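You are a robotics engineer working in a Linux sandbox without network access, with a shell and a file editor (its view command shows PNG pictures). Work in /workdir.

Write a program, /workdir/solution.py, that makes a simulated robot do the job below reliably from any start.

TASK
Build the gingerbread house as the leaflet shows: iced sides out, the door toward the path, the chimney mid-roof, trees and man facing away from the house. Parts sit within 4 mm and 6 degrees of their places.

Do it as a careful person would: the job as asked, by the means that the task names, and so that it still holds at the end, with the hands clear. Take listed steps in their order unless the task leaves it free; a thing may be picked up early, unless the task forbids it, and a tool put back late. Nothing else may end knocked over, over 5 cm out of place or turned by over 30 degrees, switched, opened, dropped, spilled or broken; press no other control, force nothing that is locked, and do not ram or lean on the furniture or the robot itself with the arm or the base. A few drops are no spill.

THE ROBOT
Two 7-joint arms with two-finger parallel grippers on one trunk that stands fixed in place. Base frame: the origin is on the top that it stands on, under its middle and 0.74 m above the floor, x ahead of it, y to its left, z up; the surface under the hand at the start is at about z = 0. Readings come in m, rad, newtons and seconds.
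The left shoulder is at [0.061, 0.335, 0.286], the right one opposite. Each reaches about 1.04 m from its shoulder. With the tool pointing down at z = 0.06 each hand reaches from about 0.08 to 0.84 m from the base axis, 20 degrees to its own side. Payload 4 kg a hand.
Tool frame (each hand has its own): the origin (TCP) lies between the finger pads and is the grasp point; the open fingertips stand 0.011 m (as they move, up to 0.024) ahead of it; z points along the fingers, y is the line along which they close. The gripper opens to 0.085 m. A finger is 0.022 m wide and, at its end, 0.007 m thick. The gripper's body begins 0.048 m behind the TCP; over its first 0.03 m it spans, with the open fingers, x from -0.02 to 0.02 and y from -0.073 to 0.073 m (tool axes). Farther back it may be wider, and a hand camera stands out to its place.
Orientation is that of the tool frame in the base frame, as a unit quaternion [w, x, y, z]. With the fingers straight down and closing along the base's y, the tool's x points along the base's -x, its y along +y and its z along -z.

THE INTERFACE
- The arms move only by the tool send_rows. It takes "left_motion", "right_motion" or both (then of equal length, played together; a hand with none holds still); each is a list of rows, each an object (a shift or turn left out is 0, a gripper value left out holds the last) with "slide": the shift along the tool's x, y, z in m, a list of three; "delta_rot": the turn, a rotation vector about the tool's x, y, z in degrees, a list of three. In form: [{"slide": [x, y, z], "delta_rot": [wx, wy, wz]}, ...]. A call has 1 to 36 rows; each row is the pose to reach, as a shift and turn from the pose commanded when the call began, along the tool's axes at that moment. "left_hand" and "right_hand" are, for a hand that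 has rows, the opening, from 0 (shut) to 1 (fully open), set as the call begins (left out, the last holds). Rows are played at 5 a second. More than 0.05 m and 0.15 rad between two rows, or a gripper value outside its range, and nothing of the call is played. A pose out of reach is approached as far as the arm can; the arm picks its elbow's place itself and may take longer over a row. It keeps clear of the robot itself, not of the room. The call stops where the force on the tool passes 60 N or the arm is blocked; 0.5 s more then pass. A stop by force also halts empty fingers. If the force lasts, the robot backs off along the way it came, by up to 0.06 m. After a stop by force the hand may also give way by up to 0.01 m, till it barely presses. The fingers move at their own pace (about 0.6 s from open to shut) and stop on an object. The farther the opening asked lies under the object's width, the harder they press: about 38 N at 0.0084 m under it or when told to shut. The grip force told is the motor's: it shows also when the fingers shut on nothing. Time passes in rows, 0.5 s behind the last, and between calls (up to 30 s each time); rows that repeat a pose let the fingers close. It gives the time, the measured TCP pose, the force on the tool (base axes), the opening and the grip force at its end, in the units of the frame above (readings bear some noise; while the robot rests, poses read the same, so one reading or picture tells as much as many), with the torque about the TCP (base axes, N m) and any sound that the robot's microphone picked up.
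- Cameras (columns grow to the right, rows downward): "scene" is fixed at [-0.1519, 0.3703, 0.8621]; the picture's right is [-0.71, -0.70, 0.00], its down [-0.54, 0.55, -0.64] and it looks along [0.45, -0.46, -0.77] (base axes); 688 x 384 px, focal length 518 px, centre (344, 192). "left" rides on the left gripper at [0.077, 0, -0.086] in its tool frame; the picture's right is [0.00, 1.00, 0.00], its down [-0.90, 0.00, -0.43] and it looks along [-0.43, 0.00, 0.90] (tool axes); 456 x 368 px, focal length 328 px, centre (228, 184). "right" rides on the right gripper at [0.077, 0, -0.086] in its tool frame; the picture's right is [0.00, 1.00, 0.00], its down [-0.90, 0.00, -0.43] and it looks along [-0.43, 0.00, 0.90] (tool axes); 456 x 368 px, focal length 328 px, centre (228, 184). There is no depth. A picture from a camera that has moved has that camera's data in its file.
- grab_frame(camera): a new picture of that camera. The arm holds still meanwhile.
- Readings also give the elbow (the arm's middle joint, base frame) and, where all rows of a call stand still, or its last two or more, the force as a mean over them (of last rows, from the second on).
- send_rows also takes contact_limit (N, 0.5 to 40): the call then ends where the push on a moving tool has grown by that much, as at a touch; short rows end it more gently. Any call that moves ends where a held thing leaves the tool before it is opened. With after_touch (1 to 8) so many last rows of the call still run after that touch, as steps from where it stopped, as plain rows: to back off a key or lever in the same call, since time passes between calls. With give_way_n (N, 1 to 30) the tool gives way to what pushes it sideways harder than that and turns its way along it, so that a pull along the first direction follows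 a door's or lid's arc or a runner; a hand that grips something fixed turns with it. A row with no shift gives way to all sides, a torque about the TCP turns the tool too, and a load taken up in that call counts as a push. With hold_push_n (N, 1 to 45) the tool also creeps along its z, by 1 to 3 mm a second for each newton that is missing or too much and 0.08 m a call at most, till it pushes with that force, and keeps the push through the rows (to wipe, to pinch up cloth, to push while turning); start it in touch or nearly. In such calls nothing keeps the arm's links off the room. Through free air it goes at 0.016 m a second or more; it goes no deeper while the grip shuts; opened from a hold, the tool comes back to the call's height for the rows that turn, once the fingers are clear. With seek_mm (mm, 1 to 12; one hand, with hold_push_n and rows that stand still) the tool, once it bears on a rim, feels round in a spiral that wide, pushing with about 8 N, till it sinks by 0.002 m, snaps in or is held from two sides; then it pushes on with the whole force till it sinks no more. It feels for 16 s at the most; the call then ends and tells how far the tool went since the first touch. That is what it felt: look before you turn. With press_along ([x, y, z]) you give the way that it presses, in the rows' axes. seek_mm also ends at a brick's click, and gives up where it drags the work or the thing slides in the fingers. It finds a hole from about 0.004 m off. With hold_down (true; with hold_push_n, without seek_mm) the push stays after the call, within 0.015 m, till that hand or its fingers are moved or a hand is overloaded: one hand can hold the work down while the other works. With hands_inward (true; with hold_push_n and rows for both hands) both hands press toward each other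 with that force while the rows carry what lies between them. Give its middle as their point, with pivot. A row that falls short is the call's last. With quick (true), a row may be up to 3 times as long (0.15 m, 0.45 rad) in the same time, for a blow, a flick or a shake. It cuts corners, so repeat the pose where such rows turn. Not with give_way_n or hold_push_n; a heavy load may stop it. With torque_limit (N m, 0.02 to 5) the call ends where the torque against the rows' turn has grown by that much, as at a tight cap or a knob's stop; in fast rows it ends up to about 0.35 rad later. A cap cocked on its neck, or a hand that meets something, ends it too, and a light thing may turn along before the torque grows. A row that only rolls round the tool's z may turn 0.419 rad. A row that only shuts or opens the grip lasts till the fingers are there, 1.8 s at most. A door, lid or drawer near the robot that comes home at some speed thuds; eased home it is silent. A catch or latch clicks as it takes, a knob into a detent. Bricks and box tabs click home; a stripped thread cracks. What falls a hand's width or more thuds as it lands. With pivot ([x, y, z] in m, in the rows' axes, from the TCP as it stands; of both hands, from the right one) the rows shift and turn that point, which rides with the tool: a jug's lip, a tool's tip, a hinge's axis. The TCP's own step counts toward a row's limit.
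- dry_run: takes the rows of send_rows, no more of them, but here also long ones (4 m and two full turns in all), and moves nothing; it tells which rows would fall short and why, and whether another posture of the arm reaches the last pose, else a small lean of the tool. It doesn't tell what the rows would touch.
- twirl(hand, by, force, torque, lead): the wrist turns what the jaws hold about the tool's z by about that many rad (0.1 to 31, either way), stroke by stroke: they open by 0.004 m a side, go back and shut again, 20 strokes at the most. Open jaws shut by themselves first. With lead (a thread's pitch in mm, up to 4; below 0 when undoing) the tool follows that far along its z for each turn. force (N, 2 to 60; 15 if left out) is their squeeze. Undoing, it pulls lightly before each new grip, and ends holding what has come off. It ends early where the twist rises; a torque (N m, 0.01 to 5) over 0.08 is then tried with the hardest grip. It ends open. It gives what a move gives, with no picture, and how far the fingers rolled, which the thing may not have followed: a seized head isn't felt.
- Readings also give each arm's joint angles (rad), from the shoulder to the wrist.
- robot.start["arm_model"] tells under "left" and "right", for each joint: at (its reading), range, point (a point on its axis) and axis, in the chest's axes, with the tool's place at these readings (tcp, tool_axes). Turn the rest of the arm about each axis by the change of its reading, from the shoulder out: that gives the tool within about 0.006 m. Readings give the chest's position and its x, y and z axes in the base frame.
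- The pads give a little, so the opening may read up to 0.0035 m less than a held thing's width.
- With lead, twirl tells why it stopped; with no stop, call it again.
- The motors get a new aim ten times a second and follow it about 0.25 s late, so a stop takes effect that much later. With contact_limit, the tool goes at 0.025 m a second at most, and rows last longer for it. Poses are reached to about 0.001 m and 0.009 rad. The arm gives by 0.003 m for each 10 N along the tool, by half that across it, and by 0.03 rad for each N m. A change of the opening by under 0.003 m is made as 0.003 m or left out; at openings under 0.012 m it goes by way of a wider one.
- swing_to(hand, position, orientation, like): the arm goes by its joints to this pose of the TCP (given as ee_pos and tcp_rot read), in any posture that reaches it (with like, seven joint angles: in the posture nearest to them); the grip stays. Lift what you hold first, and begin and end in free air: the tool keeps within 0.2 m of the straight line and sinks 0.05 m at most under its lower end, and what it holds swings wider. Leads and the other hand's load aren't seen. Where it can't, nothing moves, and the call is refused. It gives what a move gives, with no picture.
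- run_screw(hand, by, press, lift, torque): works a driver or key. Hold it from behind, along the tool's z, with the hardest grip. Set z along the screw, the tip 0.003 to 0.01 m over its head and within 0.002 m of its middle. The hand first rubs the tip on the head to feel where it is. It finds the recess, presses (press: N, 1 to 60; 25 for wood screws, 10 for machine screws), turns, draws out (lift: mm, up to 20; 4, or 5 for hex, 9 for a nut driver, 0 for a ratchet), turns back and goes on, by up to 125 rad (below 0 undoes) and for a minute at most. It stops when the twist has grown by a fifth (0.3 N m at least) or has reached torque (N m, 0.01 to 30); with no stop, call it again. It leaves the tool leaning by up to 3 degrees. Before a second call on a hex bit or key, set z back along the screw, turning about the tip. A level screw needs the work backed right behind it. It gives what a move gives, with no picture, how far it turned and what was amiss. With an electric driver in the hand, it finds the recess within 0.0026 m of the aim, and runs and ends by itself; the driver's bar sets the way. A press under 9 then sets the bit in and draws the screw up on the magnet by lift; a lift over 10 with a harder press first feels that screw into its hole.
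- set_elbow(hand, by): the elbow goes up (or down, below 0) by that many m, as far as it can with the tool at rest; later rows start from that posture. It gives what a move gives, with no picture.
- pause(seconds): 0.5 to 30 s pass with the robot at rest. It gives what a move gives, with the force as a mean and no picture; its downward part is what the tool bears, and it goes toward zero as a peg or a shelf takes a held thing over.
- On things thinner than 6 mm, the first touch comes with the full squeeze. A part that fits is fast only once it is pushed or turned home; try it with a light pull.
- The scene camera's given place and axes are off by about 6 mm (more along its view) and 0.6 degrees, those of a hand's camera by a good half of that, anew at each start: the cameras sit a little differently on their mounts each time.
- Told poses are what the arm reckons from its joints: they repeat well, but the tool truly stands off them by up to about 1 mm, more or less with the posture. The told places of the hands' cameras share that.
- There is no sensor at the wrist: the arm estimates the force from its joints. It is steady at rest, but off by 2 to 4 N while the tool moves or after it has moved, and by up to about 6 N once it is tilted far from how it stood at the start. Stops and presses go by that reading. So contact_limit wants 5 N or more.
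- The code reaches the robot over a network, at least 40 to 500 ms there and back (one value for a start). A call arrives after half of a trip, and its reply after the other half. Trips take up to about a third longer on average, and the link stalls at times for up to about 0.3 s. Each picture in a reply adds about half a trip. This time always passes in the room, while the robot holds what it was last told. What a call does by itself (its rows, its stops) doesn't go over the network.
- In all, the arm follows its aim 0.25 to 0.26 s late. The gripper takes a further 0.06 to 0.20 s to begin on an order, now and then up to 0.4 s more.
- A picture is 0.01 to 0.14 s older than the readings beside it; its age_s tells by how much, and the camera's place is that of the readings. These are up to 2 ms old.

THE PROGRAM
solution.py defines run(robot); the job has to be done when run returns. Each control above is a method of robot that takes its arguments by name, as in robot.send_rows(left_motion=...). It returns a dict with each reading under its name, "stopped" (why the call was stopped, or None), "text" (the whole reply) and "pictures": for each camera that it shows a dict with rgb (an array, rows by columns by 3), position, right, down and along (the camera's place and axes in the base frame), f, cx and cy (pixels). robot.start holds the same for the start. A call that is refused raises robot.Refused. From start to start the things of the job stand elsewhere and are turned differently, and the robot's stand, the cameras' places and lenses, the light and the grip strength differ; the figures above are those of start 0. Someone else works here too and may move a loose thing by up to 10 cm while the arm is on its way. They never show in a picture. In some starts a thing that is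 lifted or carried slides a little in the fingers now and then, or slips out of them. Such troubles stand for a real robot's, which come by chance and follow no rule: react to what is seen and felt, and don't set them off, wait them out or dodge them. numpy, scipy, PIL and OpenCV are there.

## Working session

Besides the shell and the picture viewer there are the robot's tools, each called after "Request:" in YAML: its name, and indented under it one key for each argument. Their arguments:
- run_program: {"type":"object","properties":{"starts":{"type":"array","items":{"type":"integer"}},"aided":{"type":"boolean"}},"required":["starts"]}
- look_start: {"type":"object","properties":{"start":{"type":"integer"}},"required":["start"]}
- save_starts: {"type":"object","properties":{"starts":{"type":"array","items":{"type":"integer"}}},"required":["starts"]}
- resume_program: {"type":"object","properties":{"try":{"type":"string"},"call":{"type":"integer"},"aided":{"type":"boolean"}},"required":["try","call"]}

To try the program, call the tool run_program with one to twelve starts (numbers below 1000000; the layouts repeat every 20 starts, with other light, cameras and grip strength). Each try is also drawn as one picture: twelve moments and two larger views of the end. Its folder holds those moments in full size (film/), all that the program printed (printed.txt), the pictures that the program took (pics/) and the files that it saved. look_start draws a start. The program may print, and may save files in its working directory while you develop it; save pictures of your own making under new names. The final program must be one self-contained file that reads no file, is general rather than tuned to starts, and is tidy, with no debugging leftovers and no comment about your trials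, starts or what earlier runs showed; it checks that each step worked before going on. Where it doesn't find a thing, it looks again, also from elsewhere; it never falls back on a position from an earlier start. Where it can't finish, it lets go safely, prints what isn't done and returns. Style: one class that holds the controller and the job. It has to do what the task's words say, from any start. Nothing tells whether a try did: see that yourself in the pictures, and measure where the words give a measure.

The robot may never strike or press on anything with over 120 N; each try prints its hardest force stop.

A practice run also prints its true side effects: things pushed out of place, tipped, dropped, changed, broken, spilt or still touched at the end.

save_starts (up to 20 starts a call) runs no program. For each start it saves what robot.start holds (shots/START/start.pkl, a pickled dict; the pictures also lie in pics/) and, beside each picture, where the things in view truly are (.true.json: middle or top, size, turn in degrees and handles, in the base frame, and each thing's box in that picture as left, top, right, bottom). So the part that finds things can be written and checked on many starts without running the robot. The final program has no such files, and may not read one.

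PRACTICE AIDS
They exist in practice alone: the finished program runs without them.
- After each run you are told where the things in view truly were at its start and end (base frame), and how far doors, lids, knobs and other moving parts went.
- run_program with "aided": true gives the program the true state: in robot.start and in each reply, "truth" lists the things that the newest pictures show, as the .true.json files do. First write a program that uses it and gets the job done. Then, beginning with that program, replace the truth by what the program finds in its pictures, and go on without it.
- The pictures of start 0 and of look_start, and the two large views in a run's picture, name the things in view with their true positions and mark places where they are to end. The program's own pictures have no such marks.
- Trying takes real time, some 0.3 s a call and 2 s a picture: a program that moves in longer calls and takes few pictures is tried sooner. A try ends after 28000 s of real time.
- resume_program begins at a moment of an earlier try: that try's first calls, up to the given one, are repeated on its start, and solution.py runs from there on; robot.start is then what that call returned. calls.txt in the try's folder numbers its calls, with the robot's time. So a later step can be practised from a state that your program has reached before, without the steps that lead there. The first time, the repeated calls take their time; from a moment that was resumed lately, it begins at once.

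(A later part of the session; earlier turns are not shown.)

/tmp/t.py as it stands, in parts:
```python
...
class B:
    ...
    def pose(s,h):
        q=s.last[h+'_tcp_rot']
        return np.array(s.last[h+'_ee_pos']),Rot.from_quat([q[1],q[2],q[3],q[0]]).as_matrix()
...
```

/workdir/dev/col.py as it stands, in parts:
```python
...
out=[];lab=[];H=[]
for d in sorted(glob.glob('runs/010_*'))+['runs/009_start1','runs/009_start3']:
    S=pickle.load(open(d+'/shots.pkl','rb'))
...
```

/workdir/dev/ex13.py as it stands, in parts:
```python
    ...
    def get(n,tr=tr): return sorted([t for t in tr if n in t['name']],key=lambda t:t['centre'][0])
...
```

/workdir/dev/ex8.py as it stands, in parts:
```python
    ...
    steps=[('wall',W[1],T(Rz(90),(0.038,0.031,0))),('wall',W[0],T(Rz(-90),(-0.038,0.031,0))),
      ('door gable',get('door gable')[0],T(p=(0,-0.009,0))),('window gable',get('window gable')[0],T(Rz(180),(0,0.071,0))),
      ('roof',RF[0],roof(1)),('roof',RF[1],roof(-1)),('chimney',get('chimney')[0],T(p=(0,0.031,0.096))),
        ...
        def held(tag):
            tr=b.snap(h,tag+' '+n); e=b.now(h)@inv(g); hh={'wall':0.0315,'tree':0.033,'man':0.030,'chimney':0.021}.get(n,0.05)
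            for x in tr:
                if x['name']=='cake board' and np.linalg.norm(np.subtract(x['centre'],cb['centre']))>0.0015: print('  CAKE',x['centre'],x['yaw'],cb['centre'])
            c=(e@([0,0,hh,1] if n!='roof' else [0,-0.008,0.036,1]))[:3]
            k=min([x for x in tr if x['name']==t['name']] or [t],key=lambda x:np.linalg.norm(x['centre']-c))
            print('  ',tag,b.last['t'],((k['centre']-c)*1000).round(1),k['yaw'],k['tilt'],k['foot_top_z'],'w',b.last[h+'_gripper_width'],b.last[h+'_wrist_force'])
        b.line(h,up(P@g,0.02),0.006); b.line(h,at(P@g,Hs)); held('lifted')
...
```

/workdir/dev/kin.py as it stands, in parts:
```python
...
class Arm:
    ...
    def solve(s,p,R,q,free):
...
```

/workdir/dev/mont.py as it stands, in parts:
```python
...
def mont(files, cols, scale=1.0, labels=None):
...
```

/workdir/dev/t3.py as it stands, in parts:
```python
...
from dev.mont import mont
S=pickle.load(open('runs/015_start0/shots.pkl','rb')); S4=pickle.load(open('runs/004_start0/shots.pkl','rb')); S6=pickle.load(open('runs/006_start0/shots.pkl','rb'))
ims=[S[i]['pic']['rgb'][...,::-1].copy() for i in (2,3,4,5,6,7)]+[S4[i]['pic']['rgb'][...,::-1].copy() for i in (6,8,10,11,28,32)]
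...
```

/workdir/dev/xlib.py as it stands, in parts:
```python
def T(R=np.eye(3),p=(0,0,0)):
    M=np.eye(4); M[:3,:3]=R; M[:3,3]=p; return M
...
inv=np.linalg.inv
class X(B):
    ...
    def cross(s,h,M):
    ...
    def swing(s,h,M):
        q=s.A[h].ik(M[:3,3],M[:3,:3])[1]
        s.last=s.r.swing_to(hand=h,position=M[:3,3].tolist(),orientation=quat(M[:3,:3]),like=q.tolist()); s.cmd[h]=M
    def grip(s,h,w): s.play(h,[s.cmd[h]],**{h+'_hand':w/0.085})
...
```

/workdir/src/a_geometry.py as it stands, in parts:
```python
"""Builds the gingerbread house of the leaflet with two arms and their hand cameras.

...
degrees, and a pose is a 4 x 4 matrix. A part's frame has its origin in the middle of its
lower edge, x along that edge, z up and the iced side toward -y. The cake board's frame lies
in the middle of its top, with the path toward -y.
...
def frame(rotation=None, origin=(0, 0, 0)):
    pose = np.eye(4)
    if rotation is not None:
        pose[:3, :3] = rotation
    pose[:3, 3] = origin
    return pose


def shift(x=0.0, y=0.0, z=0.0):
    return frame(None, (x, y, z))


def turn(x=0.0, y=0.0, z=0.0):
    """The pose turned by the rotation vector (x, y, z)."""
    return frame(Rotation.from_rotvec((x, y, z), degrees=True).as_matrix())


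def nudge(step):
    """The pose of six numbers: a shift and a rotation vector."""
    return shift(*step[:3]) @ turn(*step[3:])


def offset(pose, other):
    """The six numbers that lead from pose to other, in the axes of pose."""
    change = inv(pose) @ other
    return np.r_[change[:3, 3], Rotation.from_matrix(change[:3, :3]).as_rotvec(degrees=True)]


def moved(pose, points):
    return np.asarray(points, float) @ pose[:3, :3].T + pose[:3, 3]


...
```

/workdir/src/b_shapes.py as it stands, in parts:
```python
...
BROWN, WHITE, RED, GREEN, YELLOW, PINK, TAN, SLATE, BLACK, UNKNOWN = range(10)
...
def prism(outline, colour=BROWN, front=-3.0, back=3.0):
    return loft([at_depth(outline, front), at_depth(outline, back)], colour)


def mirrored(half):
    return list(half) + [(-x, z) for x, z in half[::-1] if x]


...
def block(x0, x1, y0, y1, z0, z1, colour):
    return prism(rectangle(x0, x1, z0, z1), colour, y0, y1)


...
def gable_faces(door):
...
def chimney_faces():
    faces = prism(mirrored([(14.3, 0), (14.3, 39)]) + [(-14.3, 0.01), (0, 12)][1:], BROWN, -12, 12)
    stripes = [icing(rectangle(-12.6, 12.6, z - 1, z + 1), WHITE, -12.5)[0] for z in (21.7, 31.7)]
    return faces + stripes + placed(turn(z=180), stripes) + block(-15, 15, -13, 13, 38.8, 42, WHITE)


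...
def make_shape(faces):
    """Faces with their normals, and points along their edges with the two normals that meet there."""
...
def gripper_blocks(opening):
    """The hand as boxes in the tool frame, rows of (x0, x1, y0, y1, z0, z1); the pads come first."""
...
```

View /workdir/view/a.png

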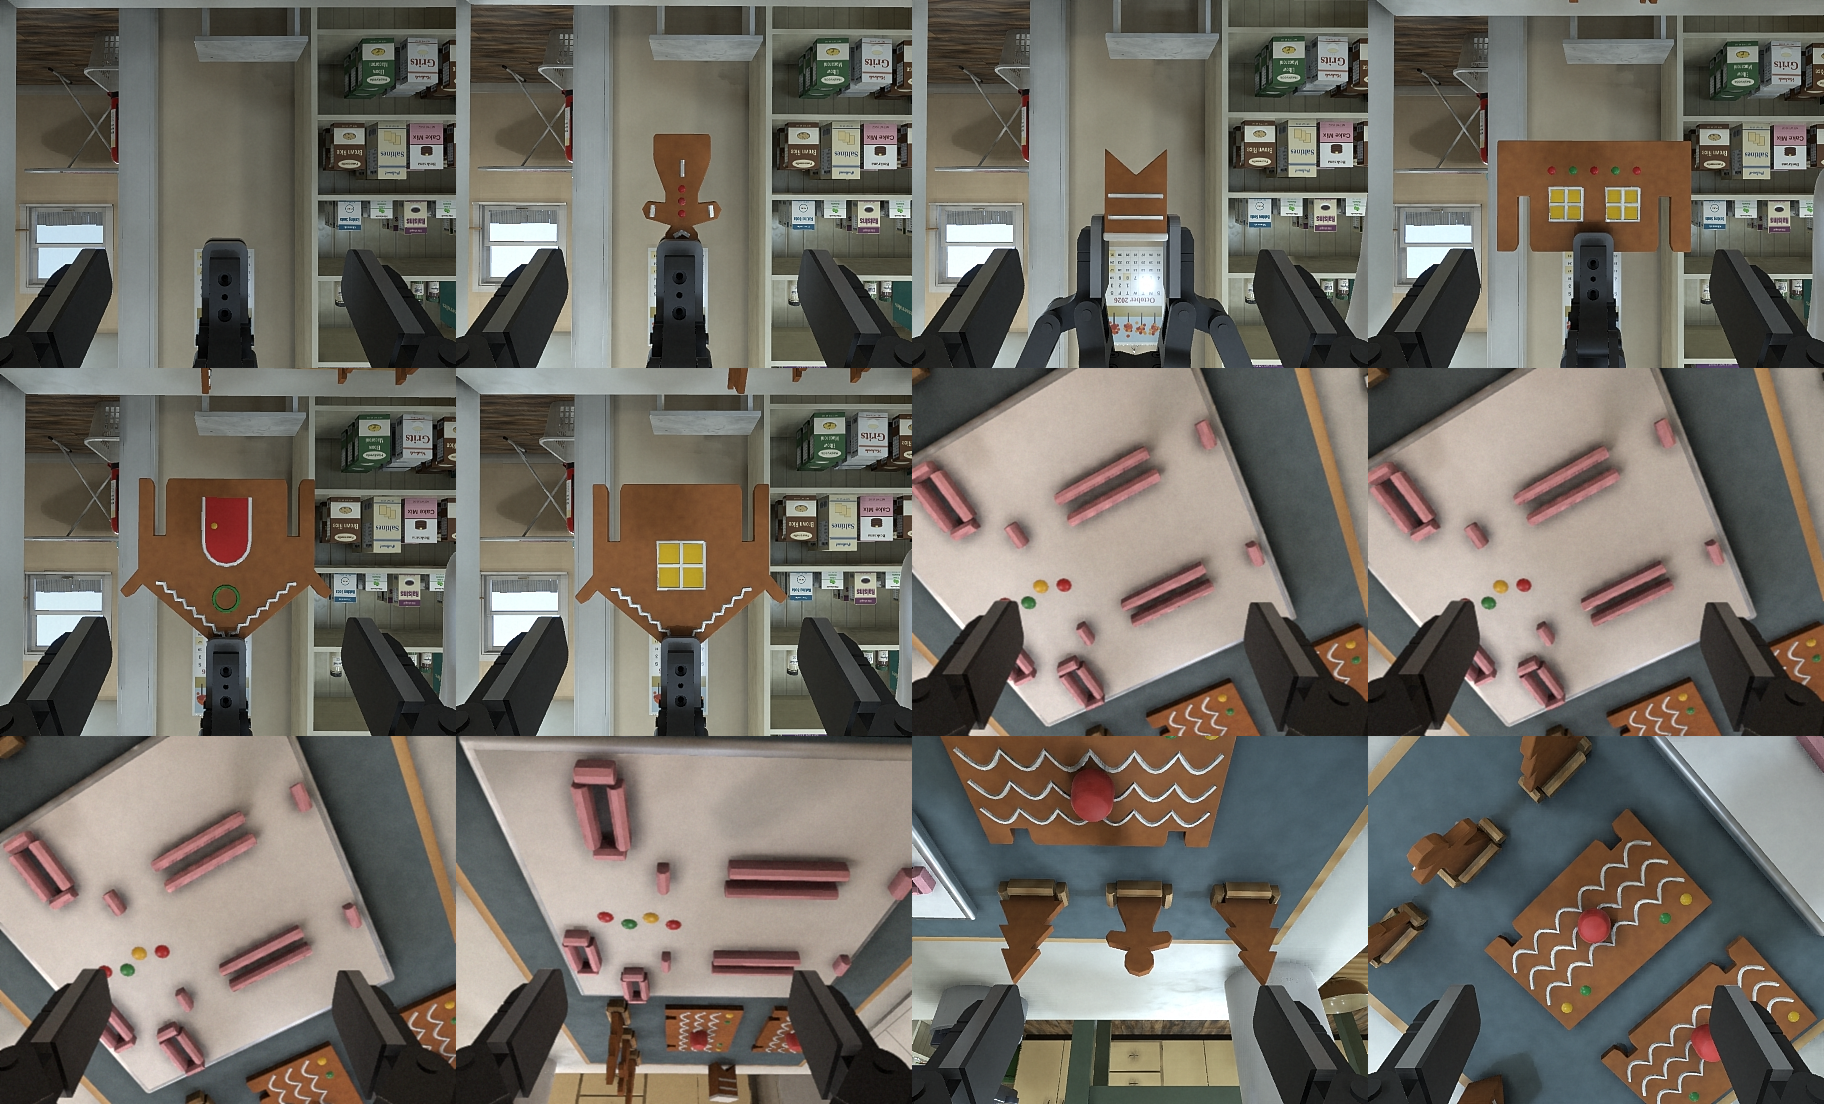

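```bash
cd /workdir; python3 - <<'E'
import re
s=open('src/b_shapes.py').read()
s=s.replace("prism(mirrored([(14.3, 0), (14.3, 39)]) + [(-14.3, 0.01), (0, 12)][1:], BROWN, -12, 12)","prism(mirrored([(0, 12), (14.3, 0), (14.3, 39)]), BROWN, -12, 12)")
open('src/b_shapes.py','w').write(s)
E
cat > src/c_render.py <<'E'
# ---------------------------------------------------------------- drawing what a camera should see


def project(view, points):
    """Pixels of points that are given in the camera's axes."""
    return points[..., :2] / np.maximum(points[..., 2:], 1.0) * view.focal + view.centre


def blank(size):
    """A drawing holds, for each pixel, the inverse depth and a value: mostly the colour."""
    return SimpleNamespace(near=np.zeros(size, np.float32), value=np.full(size, UNKNOWN, np.int16))


def copied(drawing):
    return SimpleNamespace(near=drawing.near.copy(), value=drawing.value.copy())


def cut_at_lens(corners):
    kept = []
    for a, b in zip(corners, np.roll(corners, -1, axis=0)):
        if a[2] >= 10:
            kept.append(a)
        if (a[2] >= 10) != (b[2] >= 10):
            kept.append(a + (b - a) * (10 - a[2]) / (b[2] - a[2]))
    return np.array(kept)


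def draw(drawing, view, shape, pose, values=None):
    """Adds the shape at that pose to the drawing, behind what is nearer."""
    seen = inv(view.pose) @ pose
    points, normals = moved(seen, shape.corners), shape.normals @ seen[:3, :3].T
    first = shape.first[:-1]
    reach = (normals * points[first]).sum(axis=1)
    height, width = drawing.near.shape
    for i in np.flatnonzero((reach < -0.01) & (np.maximum.reduceat(points[:, 2], first) > 10)):
        corners = points[first[i]:shape.first[i + 1]]
        if corners[:, 2].min() < 10:
            corners = cut_at_lens(corners)
        pixels = project(view, corners)
        x0, y0 = np.maximum(pixels.min(axis=0), 0).astype(int)
        x1, y1 = np.minimum(pixels.max(axis=0) + 2, (width, height)).astype(int)
        if x0 >= x1 or y0 >= y1:
            continue
        inside = np.zeros((y1 - y0, x1 - x0), np.uint8)
        cv2.fillPoly(inside, [np.round((pixels - (x0, y0)) * 16).astype(np.int32)], 1, shift=4)
        a, b, c = normals[i] / reach[i] / (view.focal, view.focal, 1)
        near = a * (np.arange(x0, x1) - view.centre[0]) + b * (np.arange(y0, y1) - view.centre[1])[:, None] + c
        near = near.clip(1 / corners[:, 2].max(), 1 / corners[:, 2].min())
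        front = (inside > 0) & (near > drawing.near[y0:y1, x0:x1])
        drawing.near[y0:y1, x0:x1][front] = near[front]
        drawing.value[y0:y1, x0:x1][front] = (shape.colours if values is None else values)[i]
    return drawing


def with_skin(shape, spacing):
    """The shape with points spread over its surface, each with its normal, colour and area."""
    far, half = 1e4, int(np.abs(shape.corners - shape.middle).max() / spacing) + 2
    points, owners = [], []
    for side in (turn(), turn(x=180), turn(x=90), turn(x=-90), turn(y=90), turn(y=-90)):
        view = SimpleNamespace(pose=shift(*shape.middle) @ side @ shift(z=-far), focal=far / spacing,
                               centre=np.array([half, half]))
        drawing = draw(blank((2 * half, 2 * half)), view, shape, np.eye(4), np.arange(len(shape.faces)))
        rows, columns = np.nonzero(drawing.near)
        rays = np.c_[(np.c_[columns, rows] - half) / view.focal, np.ones(len(rows))]
        points.append(moved(view.pose, rays / drawing.near[rows, columns, None]))
        owners.append(drawing.value[rows, columns])
    owners = np.concatenate(owners)
    shape.skin = np.concatenate(points).clip(shape.corners.min(axis=0), shape.corners.max(axis=0))
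    shape.skin_normals, shape.skin_colours = shape.normals[owners], shape.colours[owners]
    shape.skin_areas = spacing ** 2 / np.abs(shape.skin_normals).sum(axis=1)
    return shape


@lru_cache
def shape_of(kind):
    faces = {"wall": wall_faces, "door gable": lambda: gable_faces(True), "window gable": lambda: gable_faces(False),
             "roof": roof_faces, "chimney": chimney_faces, "tree": tree_faces, "man": man_faces,
             "cake": cake_faces}[kind]()
    return with_skin(make_shape(faces), 1.5)


@lru_cache
def hand_shape(opening):
    return make_shape([face for box in gripper_blocks(opening)[:12] for face in block(*box, BLACK)])

E
cat > dev/lib.py <<'E'
import glob,pickle,time,sys
exec(''.join(open(f).read() for f in sorted(glob.glob('/workdir/src/*.py'))))
from dev.mont import mont
CAMT=frame(np.array([[0,1,0],[-0.9028,0,-0.4301],[-0.4301,0,0.9028]]).T,(76.8,0,-86.1))
PAL=np.array([(30,80,150),(240,240,240),(30,30,220),(40,170,40),(30,210,230),(190,150,240),(110,170,200),(110,90,60),(0,0,0),(128,0,128)],np.uint8)
def load(d): return pickle.load(open(f'/workdir/runs/{d}/shots.pkl','rb'))
def told(pic): return frame(Rotation.from_matrix(np.c_[pic['right'],pic['down'],pic['along']]).as_matrix(),np.array(pic['position'])*1000)
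def tpose(t):
    n=t['name'].replace('gingerbread ',''); c=np.array(t['centre'])*1000; R=turn(z=t['yaw'])
    if n=='cake board': return 'cake',shift(c[0],c[1],22)@R
    if n=='parts board': return 'board',shift(c[0],c[1],12)@R
    if t.get('tilt',1) : return n,None
    if n=='roof': return n,shift(c[0],c[1],t['foot_top_z'][0]*1000+3)@R@shift(0,-36,0)@turn(x=-90)
    return n,shift(c[0],c[1],t['foot_top_z'][0]*1000)@R
KINDS=['wall','door gable','window gable','roof','chimney','tree','man','cake']
RUNS=['010_start%d'%i for i in (22,24,25,26,27,28,29,30)]+['009_start1','009_start3','006_start0']
def save(ims,cols=4,sc=1,lab=None): cv2.imwrite('/workdir/view/a.png',mont(ims,cols,sc,lab))
E
cat > dev/t4.py <<'E'
from dev.lib import *
t=time.time()
for k in KINDS: s=shape_of(k); print(k,len(s.faces),len(s.edge_points),len(s.skin),s.skin_areas.sum().round())
print(time.time()-t)
D={c:[] for c in range(10)}; out=[]
for r in RUNS:
    S=load(r); things={}
    for s in S[:10]:
        for t in s['truth']:
            if 'yaw' in t:
                n,P=tpose(t)
                if n in KINDS+['board'] and P is not None: things[n,tuple(t['centre'])]=P
    for i,s in enumerate(S[:10]):
        v=SimpleNamespace(pose=told(s['pic']),focal=327.9,centre=np.array([227.5,183.5])); d=blank((368,456))
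        t=time.time()
        for (n,_),P in things.items():
            if n=='board': draw(d,v,make_shape(block(-330,330,-150,150,-12,0,TAN)+block(-322,322,-142,142,-12,0.3,SLATE)),P)
            else: draw(d,v,shape_of(n),P)
        draw(d,v,hand_shape(85),v.pose@inv(CAMT)); t=time.time()-t
        rgb=s['pic']['rgb'].astype(np.float32); f=rgb.reshape(-1,3); g=f.min(1); w=np.median(f[g>=np.percentile(g,90)],0)
        x=cv2.GaussianBlur(rgb,(0,0),0.7)/w
        for c in range(9):
            m=cv2.erode((d.value==c).astype(np.uint8),np.ones((9,9) if c in(BROWN,WHITE,SLATE,BLACK) else (5,5)))>0
            p=x[m]; D[c].append(p[np.random.permutation(len(p))[:300]])
        if r==RUNS[4] and i in(0,3,5,8): out+=[s['pic']['rgb'][...,::-1].copy(),PAL[d.value]]
print(t)
H=[]
for c in range(9):
    p=np.concatenate(D[c]); l=np.log(p+0.04); u=l[:,0]-l[:,1]; v=l[:,1]-l[:,2]; L=l.max(1)
    print(c,len(p),[np.percentile(a,[10,25,50,75,90]).round(2).tolist() for a in (u,v,L)])
    h=np.histogram2d(v,u,(92,114),[[-0.6,1.7],[-1,1.85]])[0][::-1]; H.append(h/h.max())
im=np.zeros((92,114,3)); 
for c in range(9): im=np.maximum(im,np.sqrt(H[c])[...,None]*np.maximum(PAL[c],60 if c==8 else 0)*(1.6 if c in (0,7) else 1))
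im=cv2.resize(im.clip(0,255).astype(np.uint8),(456,368),interpolation=0)
save(out+[im],3)
E
python3 -m dev.t4
```

```text
wall 158 804 7316 16389.0
door gable 33 615 8465 18509.0
window gable 34 602 8465 18509.0
roof 175 1130 9394 20673.0
chimney 17 304 2854 6188.0
tree 18 236 2130 4499.0
man 111 424 2010 4278.0
cake 250 2123 42310 94780.0
0.2770118713378906
0.05892014503479004
0 33000 [[0.33, 0.41, 0.43, 0.44, 0.46], [0.3, 0.4, 0.44, 0.47, 0.5], [-1.01, -0.73, -0.47, -0.37, -0.33]]
1 33000 [[-0.01, -0.0, 0.0, 0.01, 0.02], [-0.02, -0.01, -0.0, 0.01, 0.02], [-0.15, -0.06, 0.01, 0.04, 0.06]]
2 21785 [[0.35, 0.75, 0.9, 0.99, 1.11], [-0.0, 0.02, 0.06, 0.11, 0.17], [-0.76, -0.59, -0.32, -0.13, -0.05]]
3 4989 [[-0.63, -0.49, -0.2, 0.0, 0.32], [0.03, 0.3, 0.46, 0.54, 0.59], [-0.86, -0.68, -0.55, -0.39, -0.08]]
4 5358 [[0.04, 0.14, 0.2, 0.24, 0.4], [0.08, 0.27, 0.58, 0.93, 1.11], [-0.48, -0.36, -0.17, -0.06, -0.01]]
5 32875 [[0.07, 0.22, 0.28, 0.31, 0.35], [-0.08, -0.07, -0.05, -0.03, -0.01], [-0.71, -0.44, -0.19, -0.05, 0.02]]
6 33000 [[-0.02, 0.05, 0.16, 0.2, 0.22], [0.02, 0.09, 0.25, 0.32, 0.36], [-0.63, -0.38, -0.24, -0.16, -0.1]]
7 33000 [[-0.15, -0.14, -0.14, -0.13, -0.11], [-0.07, -0.06, -0.05, -0.04, -0.02], [-1.03, -0.83, -0.72, -0.65, -0.6]]
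8 33000 [[-0.03, -0.01, 0.01, 0.02, 0.04], [-0.03, -0.01, 0.01, 0.04, 0.07], [-1.72, -1.53, -1.38, -1.02, -0.51]]
```

View /workdir/view/a.png

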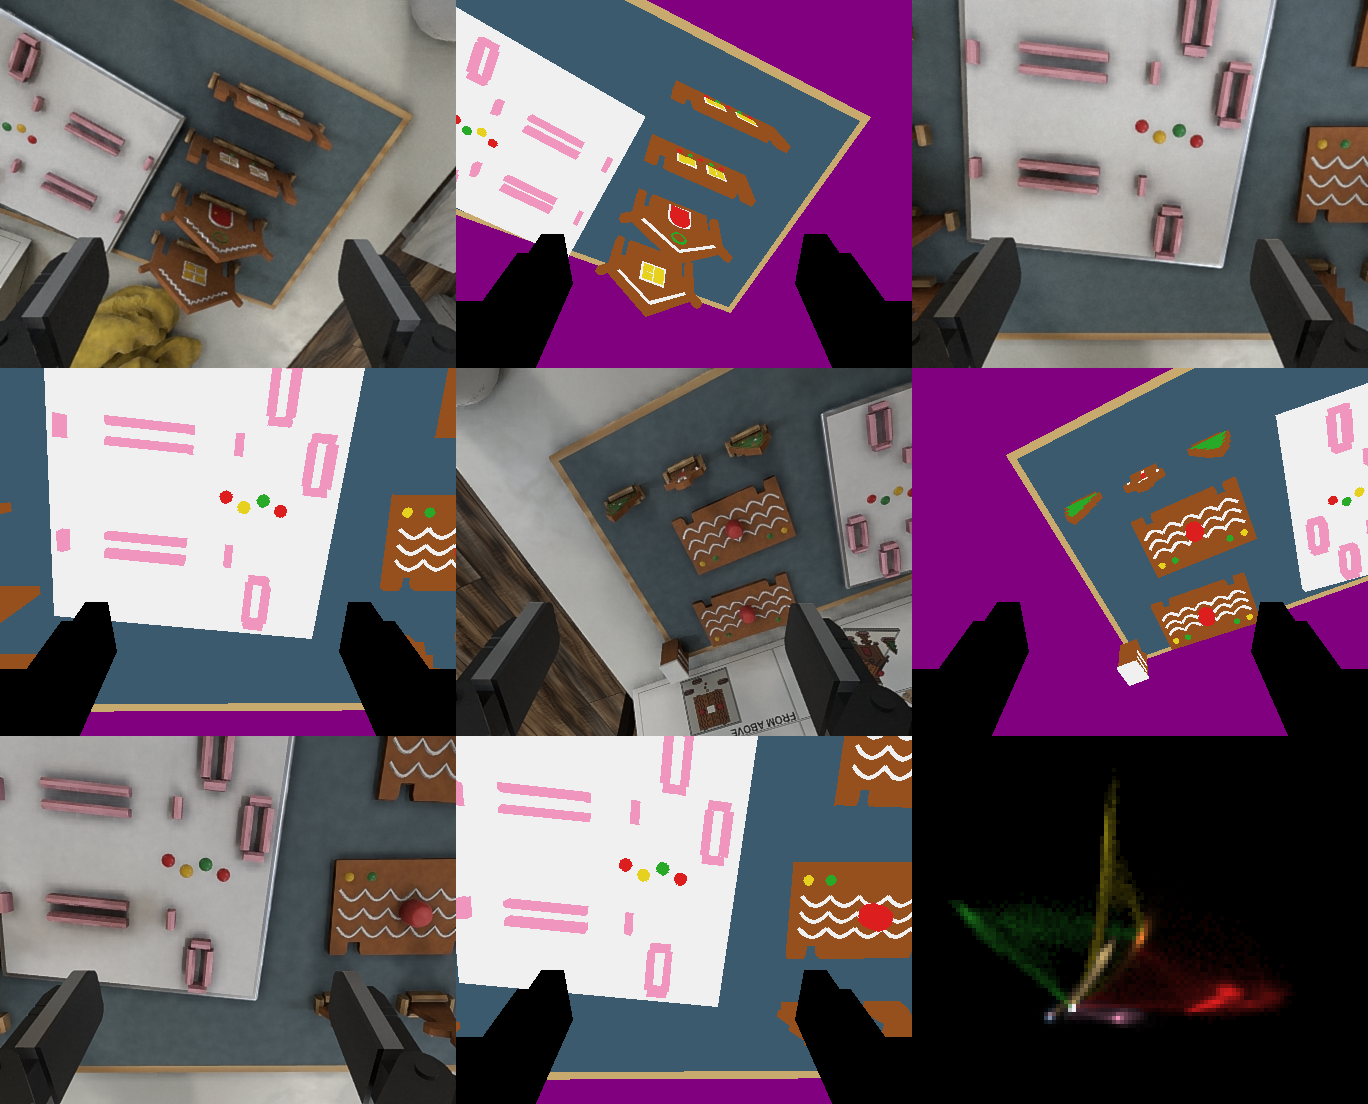

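```bash
cd /workdir; cat > src/d_vision.py <<'E'
# ---------------------------------------------------------------- fitting shapes to pictures

# For each colour: log(red / green) and log(green / blue) against white, and their spread.
TINTS = np.array([(.44, .44, .12), (0, 0, .08), (.95, .07, .22), (-.5, .5, .25), (.2, .9, .2),
                  (.3, -.05, .11), (.19, .3, .08), (-.14, -.05, .06)], np.float32)


def white_of(rgb):
    pixels = rgb.reshape(-1, 3)
    darkest = pixels.min(axis=1)
    return np.median(pixels[darkest >= np.percentile(darkest, 90)], axis=0)


def colour_shares(balanced):
    """How much each pixel looks like each colour: one plane for each."""
    red, green, blue = np.log(cv2.GaussianBlur(balanced, (0, 0), 0.7) + 0.04).transpose(2, 0, 1)
    u, v, spread = TINTS.T[..., None, None]
    shares = (1 + ((red - green - u) ** 2 + (green - blue - v) ** 2) / spread ** 2) ** -3
    shares /= shares.sum(axis=0)
    dark = ((-1.0 - red) / 0.3).clip(0, 1) * shares[WHITE]
    shares[WHITE] -= dark
    return np.concatenate([shares, [dark, 0 * dark]])


def lookup(plane, pixels, *first):
    """What the plane holds at these pixels, or at its border for those outside."""
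    columns = np.rint(pixels[..., 0]).astype(int).clip(0, plane.shape[-1] - 1)
    rows = np.rint(pixels[..., 1]).astype(int).clip(0, plane.shape[-2] - 1)
    return plane[(*first, rows, columns)]


def in_picture(view, pixels, margin=0):
    return (np.abs(pixels - view.centre) < view.centre - margin).all(axis=-1)


def match_edges(view, backdrop, shape, pose, reach):
    """Looks up to reach pixels to both sides of the shape's visible edges for the picture's edges."""
    drawing = draw(copied(backdrop), view, shape, pose)
    seen = inv(view.pose) @ pose
    points = moved(seen, shape.edge_points)
    pixels = project(view, points)
    facing = np.einsum("nkj,nj->nk", shape.edge_normals @ seen[:3, :3].T, points) < 0
    bend = (shape.edge_normals[:, 0] * shape.edge_normals[:, 1]).sum(axis=1)
    crease = facing.all(axis=1) & (bend < 0.7)
    outline = (facing[:, 0] != facing[:, 1]) | (facing.all(axis=1) & (bend > 0.9999))
    way = project(view, points + shape.edge_ways @ seen[:3, :3].T) - pixels
    across = way[:, ::-1] * (1, -1) / (norm(way, axis=1, keepdims=True) + 1e-9)
    gap = across * np.where(crease, 2.5, 1.5)[:, None]
    before, after = lookup(drawing.value, pixels - gap), lookup(drawing.value, pixels + gap)
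    farthest = lookup(cv2.erode(drawing.near, np.ones((3, 3))), pixels)
    hand = lookup(cv2.dilate(np.uint8(drawing.value == BLACK), np.ones((5, 5))), pixels)
    use = ((outline | (crease & (before == after))) & (farthest * (points[:, 2] - 1.5) < 1) & (hand == 0)
           & (points[:, 2] > 20) & in_picture(view, pixels, 4))
    if not use.any():
        return None
    pixels, across, before, after = pixels[use], across[use], before[use, None], after[use, None]
    steps = np.arange(-reach - 2, reach + 3)
    line = (pixels[:, None] + across[:, None] * steps[:, None]).astype(np.float32)
    rgb = cv2.remap(view.rgb, line, None, cv2.INTER_LINEAR, borderMode=cv2.BORDER_REPLICATE)
    contrast = norm(rgb[:, 2:] - rgb[:, :-2], axis=2)
    own = lookup(view.shares, line, before)
    lead = own - lookup(view.shares, line, after)
    change = ((lead[:, :-4] + lead[:, 1:-3] - lead[:, 3:-1] - lead[:, 4:]) / 2).clip(0, 1)
    alike = before == after
    change = np.where(alike, np.minimum(own[:, :-4], own[:, 4:]) * (np.abs(steps[2:-2]) < 4), change)
    best = (change * contrast[:, 1:-1] / (1 + (steps[2:-2] / reach) ** 2)).argmax(axis=1)
    rows = np.arange(len(best))
    low, peak, high = (contrast[rows, best + i] for i in range(3))
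    fraction = ((high - low) / (2 * np.maximum(2 * peak - low - high, 1e-4))).clip(-1, 1)
    return SimpleNamespace(points=shape.edge_points[use], across=across, alike=alike[:, 0],
                           found=pixels + across * (best - reach + fraction)[:, None],
                           good=(change[rows, best] > 0.4) & (peak > 0.04),
                           weight=np.minimum(norm(way[use], axis=1) * shape.edge_lengths[use], 4) / 4)


def edge_misses(view, match, pose):
    """By how many pixels the edges miss, and how that changes with the pose and the camera's pose."""
    seen = inv(view.pose) @ pose
    points = moved(seen, match.points)
    misses = ((match.found - project(view, points)) * match.across).sum(axis=1)
    slope = np.c_[match.across, -(match.across * points[:, :2]).sum(axis=1) / points[:, 2]] * view.focal / points[:, 2:]
    own = slope @ seen[:3, :3]
    return misses, np.c_[own, np.radians(np.cross(match.points, own)), -slope, -np.radians(np.cross(points, slope))]


def fit(views, backdrops, shape, pose, spread, reaches=(8, 5, 3, 2), mount_spread=None):
    """Moves the shape till its edges lie on the pictures' edges.

    spread is how far the six numbers of the pose may be off. With mount_spread, the camera's
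    place on its mount is fitted too. support is the share of the outline that the pictures bear out.
    """
    start, mount, cameras = pose, np.zeros(6), [view.pose for view in views]
    views = [SimpleNamespace(**vars(view)) for view in views]
    stiffness = np.r_[spread, np.full(6, 1e-4) if mount_spread is None else mount_spread] ** -2.0
    support, length, normal = 0.0, 0.0, np.diag(stiffness)
    for reach in reaches:
        pairs = [(view, match_edges(view, backdrop, shape, pose, reach)) for view, backdrop in zip(views, backdrops)]
        pairs = [pair for pair in pairs if pair[1]]
        if not pairs:
            break
        good, alike, weight = (np.concatenate([vars(match)[name] for _, match in pairs])
                               for name in ("good", "alike", "weight"))
        for tolerance in (reach, reach / 2, reach / 3):
            misses, slopes = map(np.concatenate, zip(*(edge_misses(view, match, pose) for view, match in pairs)))
            trust = good * weight * np.where(alike, 0.4, 1) / (1 + (misses / tolerance) ** 2) ** 2 / max(tolerance, 1.5) ** 2
            normal = (slopes.T * trust) @ slopes + np.diag(stiffness)
            step = np.linalg.solve(normal, (slopes.T * trust) @ misses - stiffness * np.r_[offset(start, pose), mount])
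            pose, mount = pose @ nudge(step[:6]), mount + step[6:]
            for view, camera in zip(views, cameras):
                view.pose = camera @ nudge(mount)
        length = weight[~alike].sum()
        support = weight[~alike & good & (np.abs(misses) < 1.5)].sum() / (length + 1)
    return SimpleNamespace(pose=pose, mount=nudge(mount), support=support, length=length,
                           doubt=np.sqrt(np.diag(inv(normal)))[:6])

E
cat >> dev/lib.py <<'E'
def mkview(s,mount=np.eye(4),white=None):
    p=s['pic']; w=white_of(p['rgb']) if white is None else white
    rgb=(p['rgb']/w).astype(np.float32); T=told(p)
    return SimpleNamespace(pose=T@mount,told=T,tool=T@inv(CAMT),focal=p['f'],centre=np.array([p['cx']-.5,p['cy']-.5]),rgb=rgb,shares=colour_shares(rgb),opening=s.get('w',0.085)*1000,raw=p['rgb'])
def backdrop(v,things):
    d=draw(blank(v.rgb.shape[:2]),v,hand_shape(round(v.opening)),v.tool)
    for sh,P in things: draw(d,v,sh,P)
    return d
def overlay(v,bd,shape,pose,sc=2,im=None):
    if im is None: im=cv2.resize((255*(v.raw[...,::-1]/255)**.8).astype(np.uint8),None,fx=sc,fy=sc,interpolation=cv2.INTER_CUBIC)
    m=match_edges(v,bd,shape,pose,2)
    if m is None: return im
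    r,_=edge_misses(v,m,pose); px=project(v,moved(inv(v.pose)@pose,m.points))
    for p,g,e,a in zip(px,m.good,r,m.alike):
        cv2.circle(im,tuple(np.rint(((p+.5)*sc-.5)*8).astype(int)),6,((255,255,0) if a else (0,255,0)) if g and abs(e)<1.5 else ((255,0,255) if a else (0,0,255)),-1,shift=3)
    return im
def truths(S):
    things={}
    for s in S:
        for t in s['truth'] or []:
            if 'yaw' in t:
                n,P=tpose(t)
                if n in KINDS+['board'] and P is not None: things[n,tuple(t['centre'])]=P
    return [(n,P) for (n,_),P in things.items()]
np.set_printoptions(precision=2,suppress=True,linewidth=200)
E
cat > dev/t5.py <<'E'
from dev.lib import *
out=[]
for r in RUNS:
    S=load(r); C=dict(truths(S[:10]))['cake']
    for cam in('left','right'):
        ws=np.array([white_of(s['pic']['rgb']) for s in S if s['cam']==cam]); q=np.log(ws[:,[0,2]]/ws[:,[1]])
        V=[mkview(s) for s in (S[2:5] if cam=='left' else S[7:10])]; t=time.time()
        B=[backdrop(v,[]) for v in V]
        f=fit(V,B,shape_of('cake'),C,(5,5,.3,.05,.05,3),(12,8,5,3,2),(4,4,4,.5,.5,.5))
        print(r,cam,offset(C,f.pose),offset(np.eye(4),f.mount),round(f.support,2),round(time.time()-t,1),'white',ws[:,1].min(),ws[:,1].max(),np.ptp(q,axis=0))
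        if r==RUNS[4]:
            for v,b in list(zip(V,B))[1:]:
                v.pose=v.pose@f.mount; out.append(overlay(v,b,shape_of('cake'),f.pose))
save(out,2)
E
python3 -m dev.t5
```

```text
010_start22 left [-0.7  -1.06  0.    0.01 -0.   -0.74] [-1.46 -1.35  0.25 -0.26 -0.33  0.19] 0.86 0.3 white 165.0 218.0 [0.03 0.05]
010_start22 right [-0.62 -1.03 -0.    0.01 -0.   -0.59] [-3.04  0.45 -0.56 -0.32 -0.46 -0.07] 0.86 0.2 white 154.0 183.0 [0.02 0.05]
010_start24 left [ 0.17  0.21 -0.01  0.02  0.   -0.39] [ 4.14  0.86 -1.89  0.21 -0.    0.01] 0.82 0.2 white 147.0 200.0 [0.04 0.05]
010_start24 right [-0.12 -0.2  -0.03  0.02 -0.   -0.32] [ 1.76  1.93 -4.82  0.02  0.23 -0.14] 0.85 0.2 white 186.0 208.0 [0.02 0.04]
010_start25 left [ 0.76  1.    0.02  0.02 -0.   -0.13] [0.5  0.67 3.81 0.22 0.26 0.11] 0.85 0.2 white 168.0 224.0 [0.02 0.05]
010_start25 right [-0.31  0.03  0.04  0.02 -0.   -0.12] [-2.65 -5.07  5.11 -0.05 -0.07 -0.43] 0.83 0.2 white 151.0 179.0 [0.01 0.04]
010_start26 left [ 0.47  1.03  0.03  0.03 -0.   -0.7 ] [-0.42  3.6   5.65  0.2   0.3   0.1 ] 0.81 0.2 white 160.0 232.0 [0.05 0.04]
010_start26 right [-0.79 -0.2  -0.02  0.02 -0.    0.19] [ 0.42  1.69 -3.8   0.16  0.24 -0.28] 0.86 0.2 white 186.0 239.0 [0.02 0.04]
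010_start27 left [ 1.55 -2.36  0.    0.02 -0.01 -0.95] [ 2.59  0.85  0.38 -0.07 -0.39  0.29] 0.8 0.2 white 144.0 195.0 [0.03 0.06]
010_start27 right [ 1.14 -1.14 -0.01  0.01 -0.01  0.  ] [ 4.9   1.96 -1.91 -0.13 -0.29 -0.26] 0.8 0.2 white 163.0 195.0 [0.02 0.04]
010_start28 left [ 1.1  -0.32 -0.03  0.02 -0.   -0.03] [-0.04  2.72 -4.99  0.26  0.09  0.1 ] 0.8 0.2 white 147.0 207.0 [0.04 0.05]
010_start28 right [ 0.78  0.02 -0.02  0.02 -0.   -0.42] [-0.51  1.16 -3.56  0.18 -0.05  0.05] 0.89 0.2 white 156.0 205.0 [0.02 0.05]
010_start29 left [-0.47  1.2  -0.    0.03  0.   -0.42] [-0.08 -0.62 -0.24  0.05  0.05  0.07] 0.84 0.2 white 141.0 205.0 [0.03 0.05]
010_start29 right [-0.78 -0.35  0.01  0.03  0.   -0.17] [-1.19  0.36  1.4   0.3  -0.15 -0.13] 0.83 0.2 white 168.0 198.0 [0.02 0.04]
010_start30 left [ 0.34 -1.18 -0.04  0.02 -0.   -0.46] [ 4.57 -0.4  -7.38  0.15 -0.21  0.17] 0.83 0.2 white 177.0 230.0 [0.03 0.05]
010_start30 right [ 1.07 -0.95 -0.03  0.03 -0.   -0.07] [ 3.   -1.67 -5.18  0.2   0.22 -0.1 ] 0.85 0.2 white 171.0 206.0 [0.02 0.04]
009_start1 left [ 0.9   0.16 -0.01  0.02 -0.   -0.56] [ 0.18 -0.46 -2.78  0.16  0.1   0.16] 0.84 0.2 white 162.0 216.0 [0.02 0.04]
009_start1 right [ 0.23 -0.08  0.04  0.02 -0.   -0.25] [ 2.65  3.16  7.74  0.15 -0.25 -0.23] 0.84 0.2 white 153.0 216.0 [0.02 0.05]
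009_start3 left [-0.02  0.56  0.03  0.02  0.01 -0.26] [-1.01 -0.25  6.23  0.06  0.13  0.14] 0.8 0.2 white 137.0 228.0 [0.04 0.05]
009_start3 right [-0.63  0.23 -0.01  0.02 -0.   -0.31] [-3.49 -1.03 -1.83 -0.32  0.18 -0.2 ] 0.85 0.2 white 134.0 167.0 [0.02 0.04]
006_start0 left [-0.5   1.17 -0.03  0.02 -0.   -0.69] [ 2.54  2.24 -5.37 -0.07 -0.17 -0.  ] 0.82 0.2 white 163.0 239.0 [0.04 0.05]
006_start0 right [-1.47  1.02  0.    0.03 -0.01 -0.55] [ 0.84 -1.66  0.29  0.44 -0.17 -0.05] 0.85 0.2 white 162.0 213.0 [0.02 0.03]
```

View /workdir/view/a.png

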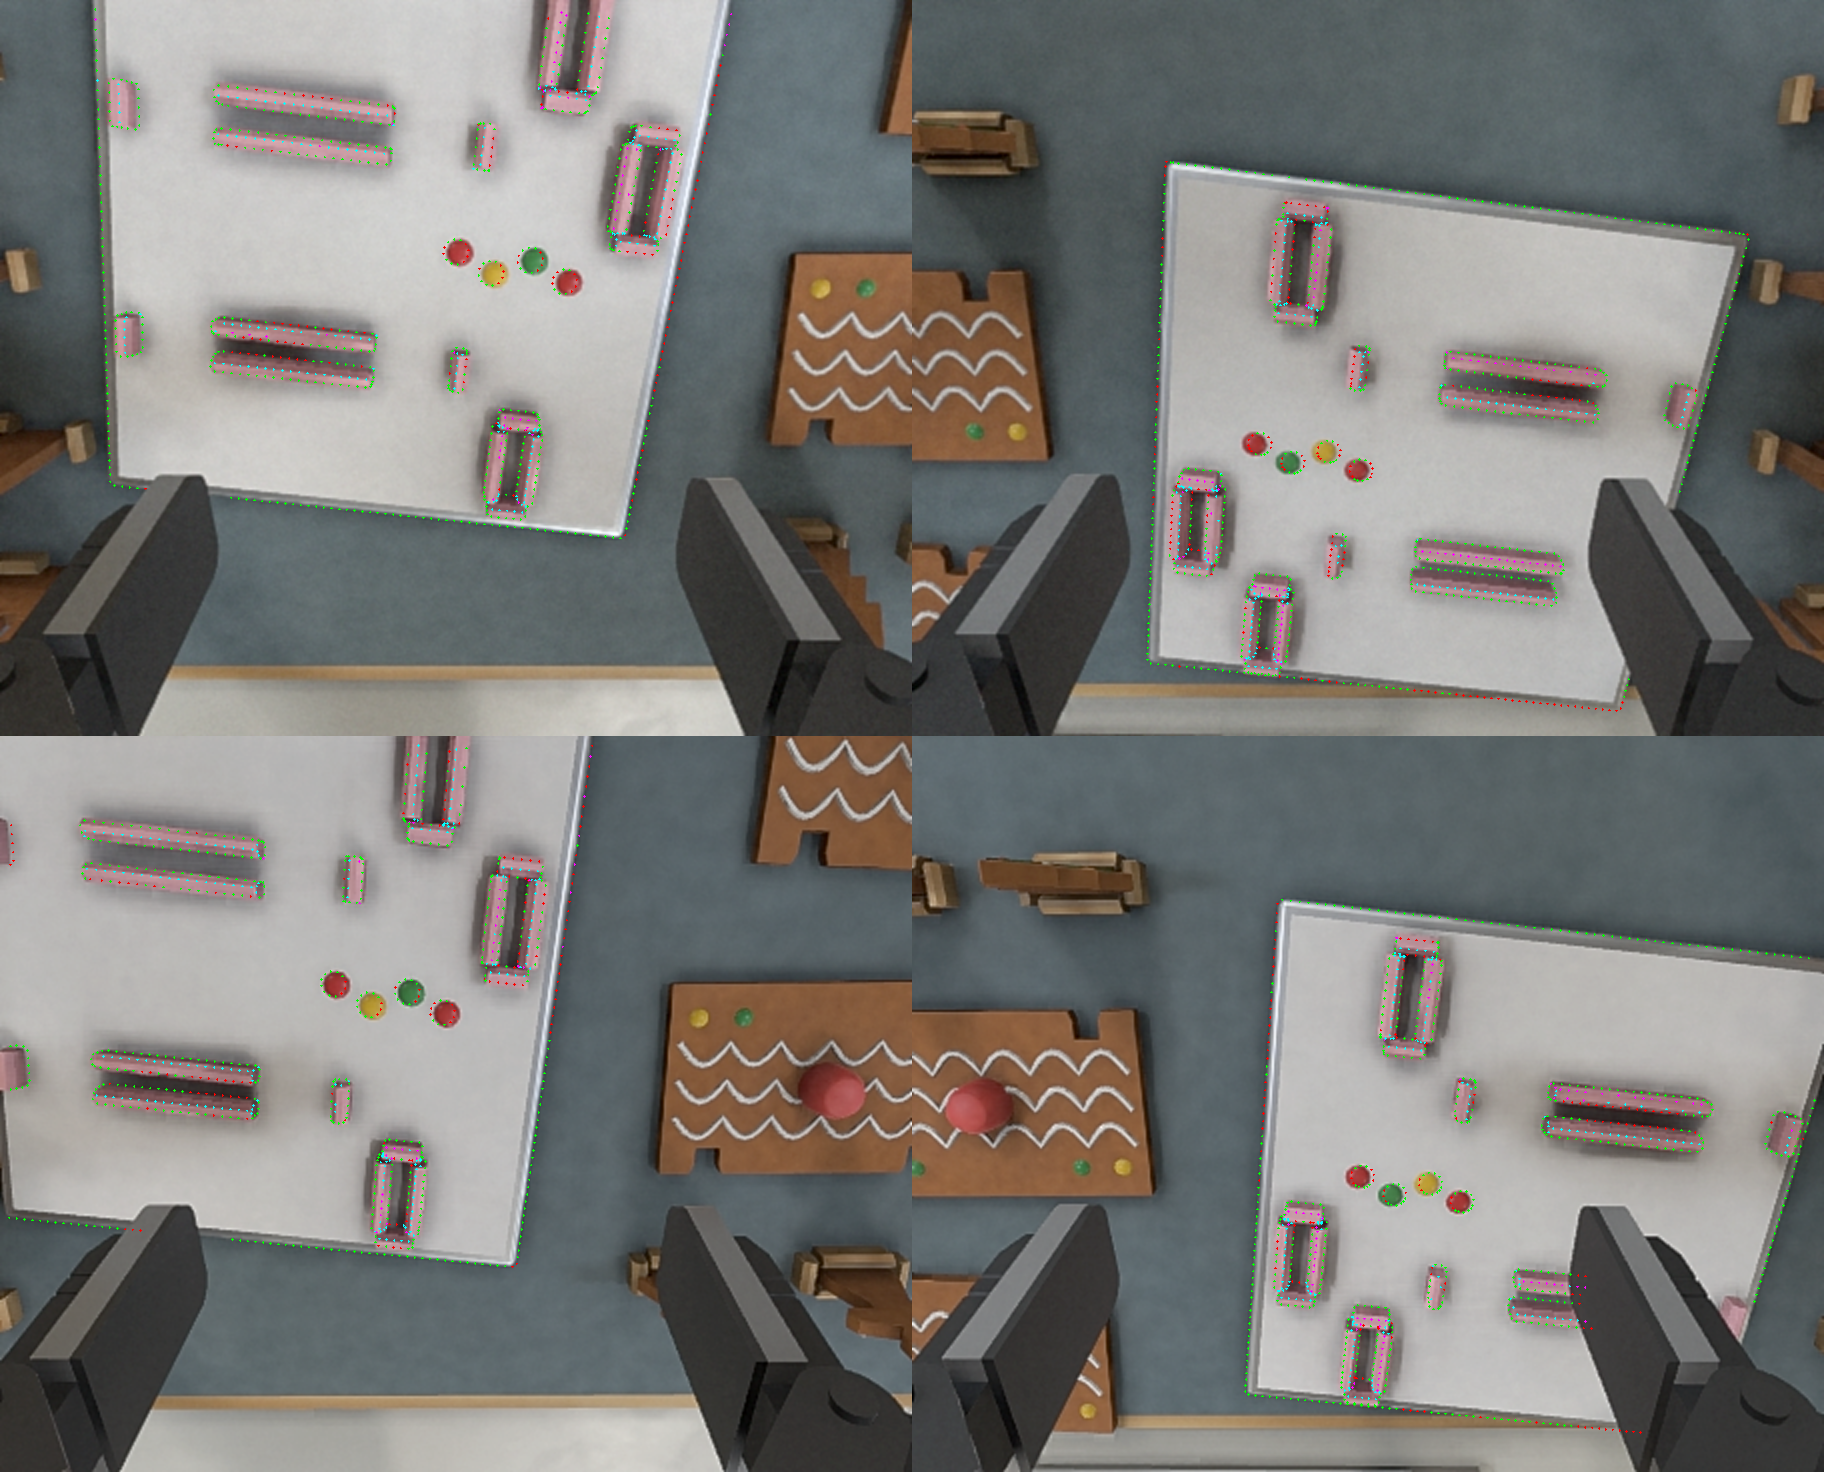

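```bash
cd /workdir; cat > dev/t6.py <<'E'
from dev.lib import *
def crop(s,x,y,w=120,h=100,sc=5): return cv2.resize((255*(s['pic']['rgb'][y:y+h,x:x+w,::-1]/255)**.8).astype(np.uint8),None,fx=sc,fy=sc,interpolation=cv2.INTER_CUBIC)
S=load('010_start27'); S4=load('004_start0')
save([crop(S[12],310,120),crop(S[12],310,20),crop(S[40],170,120),crop(S4[11],90,15),crop(S4[28],170,110),crop(S[18],280,30)],3)
E
python3 -m dev.t6
```

```text
(no output)
```

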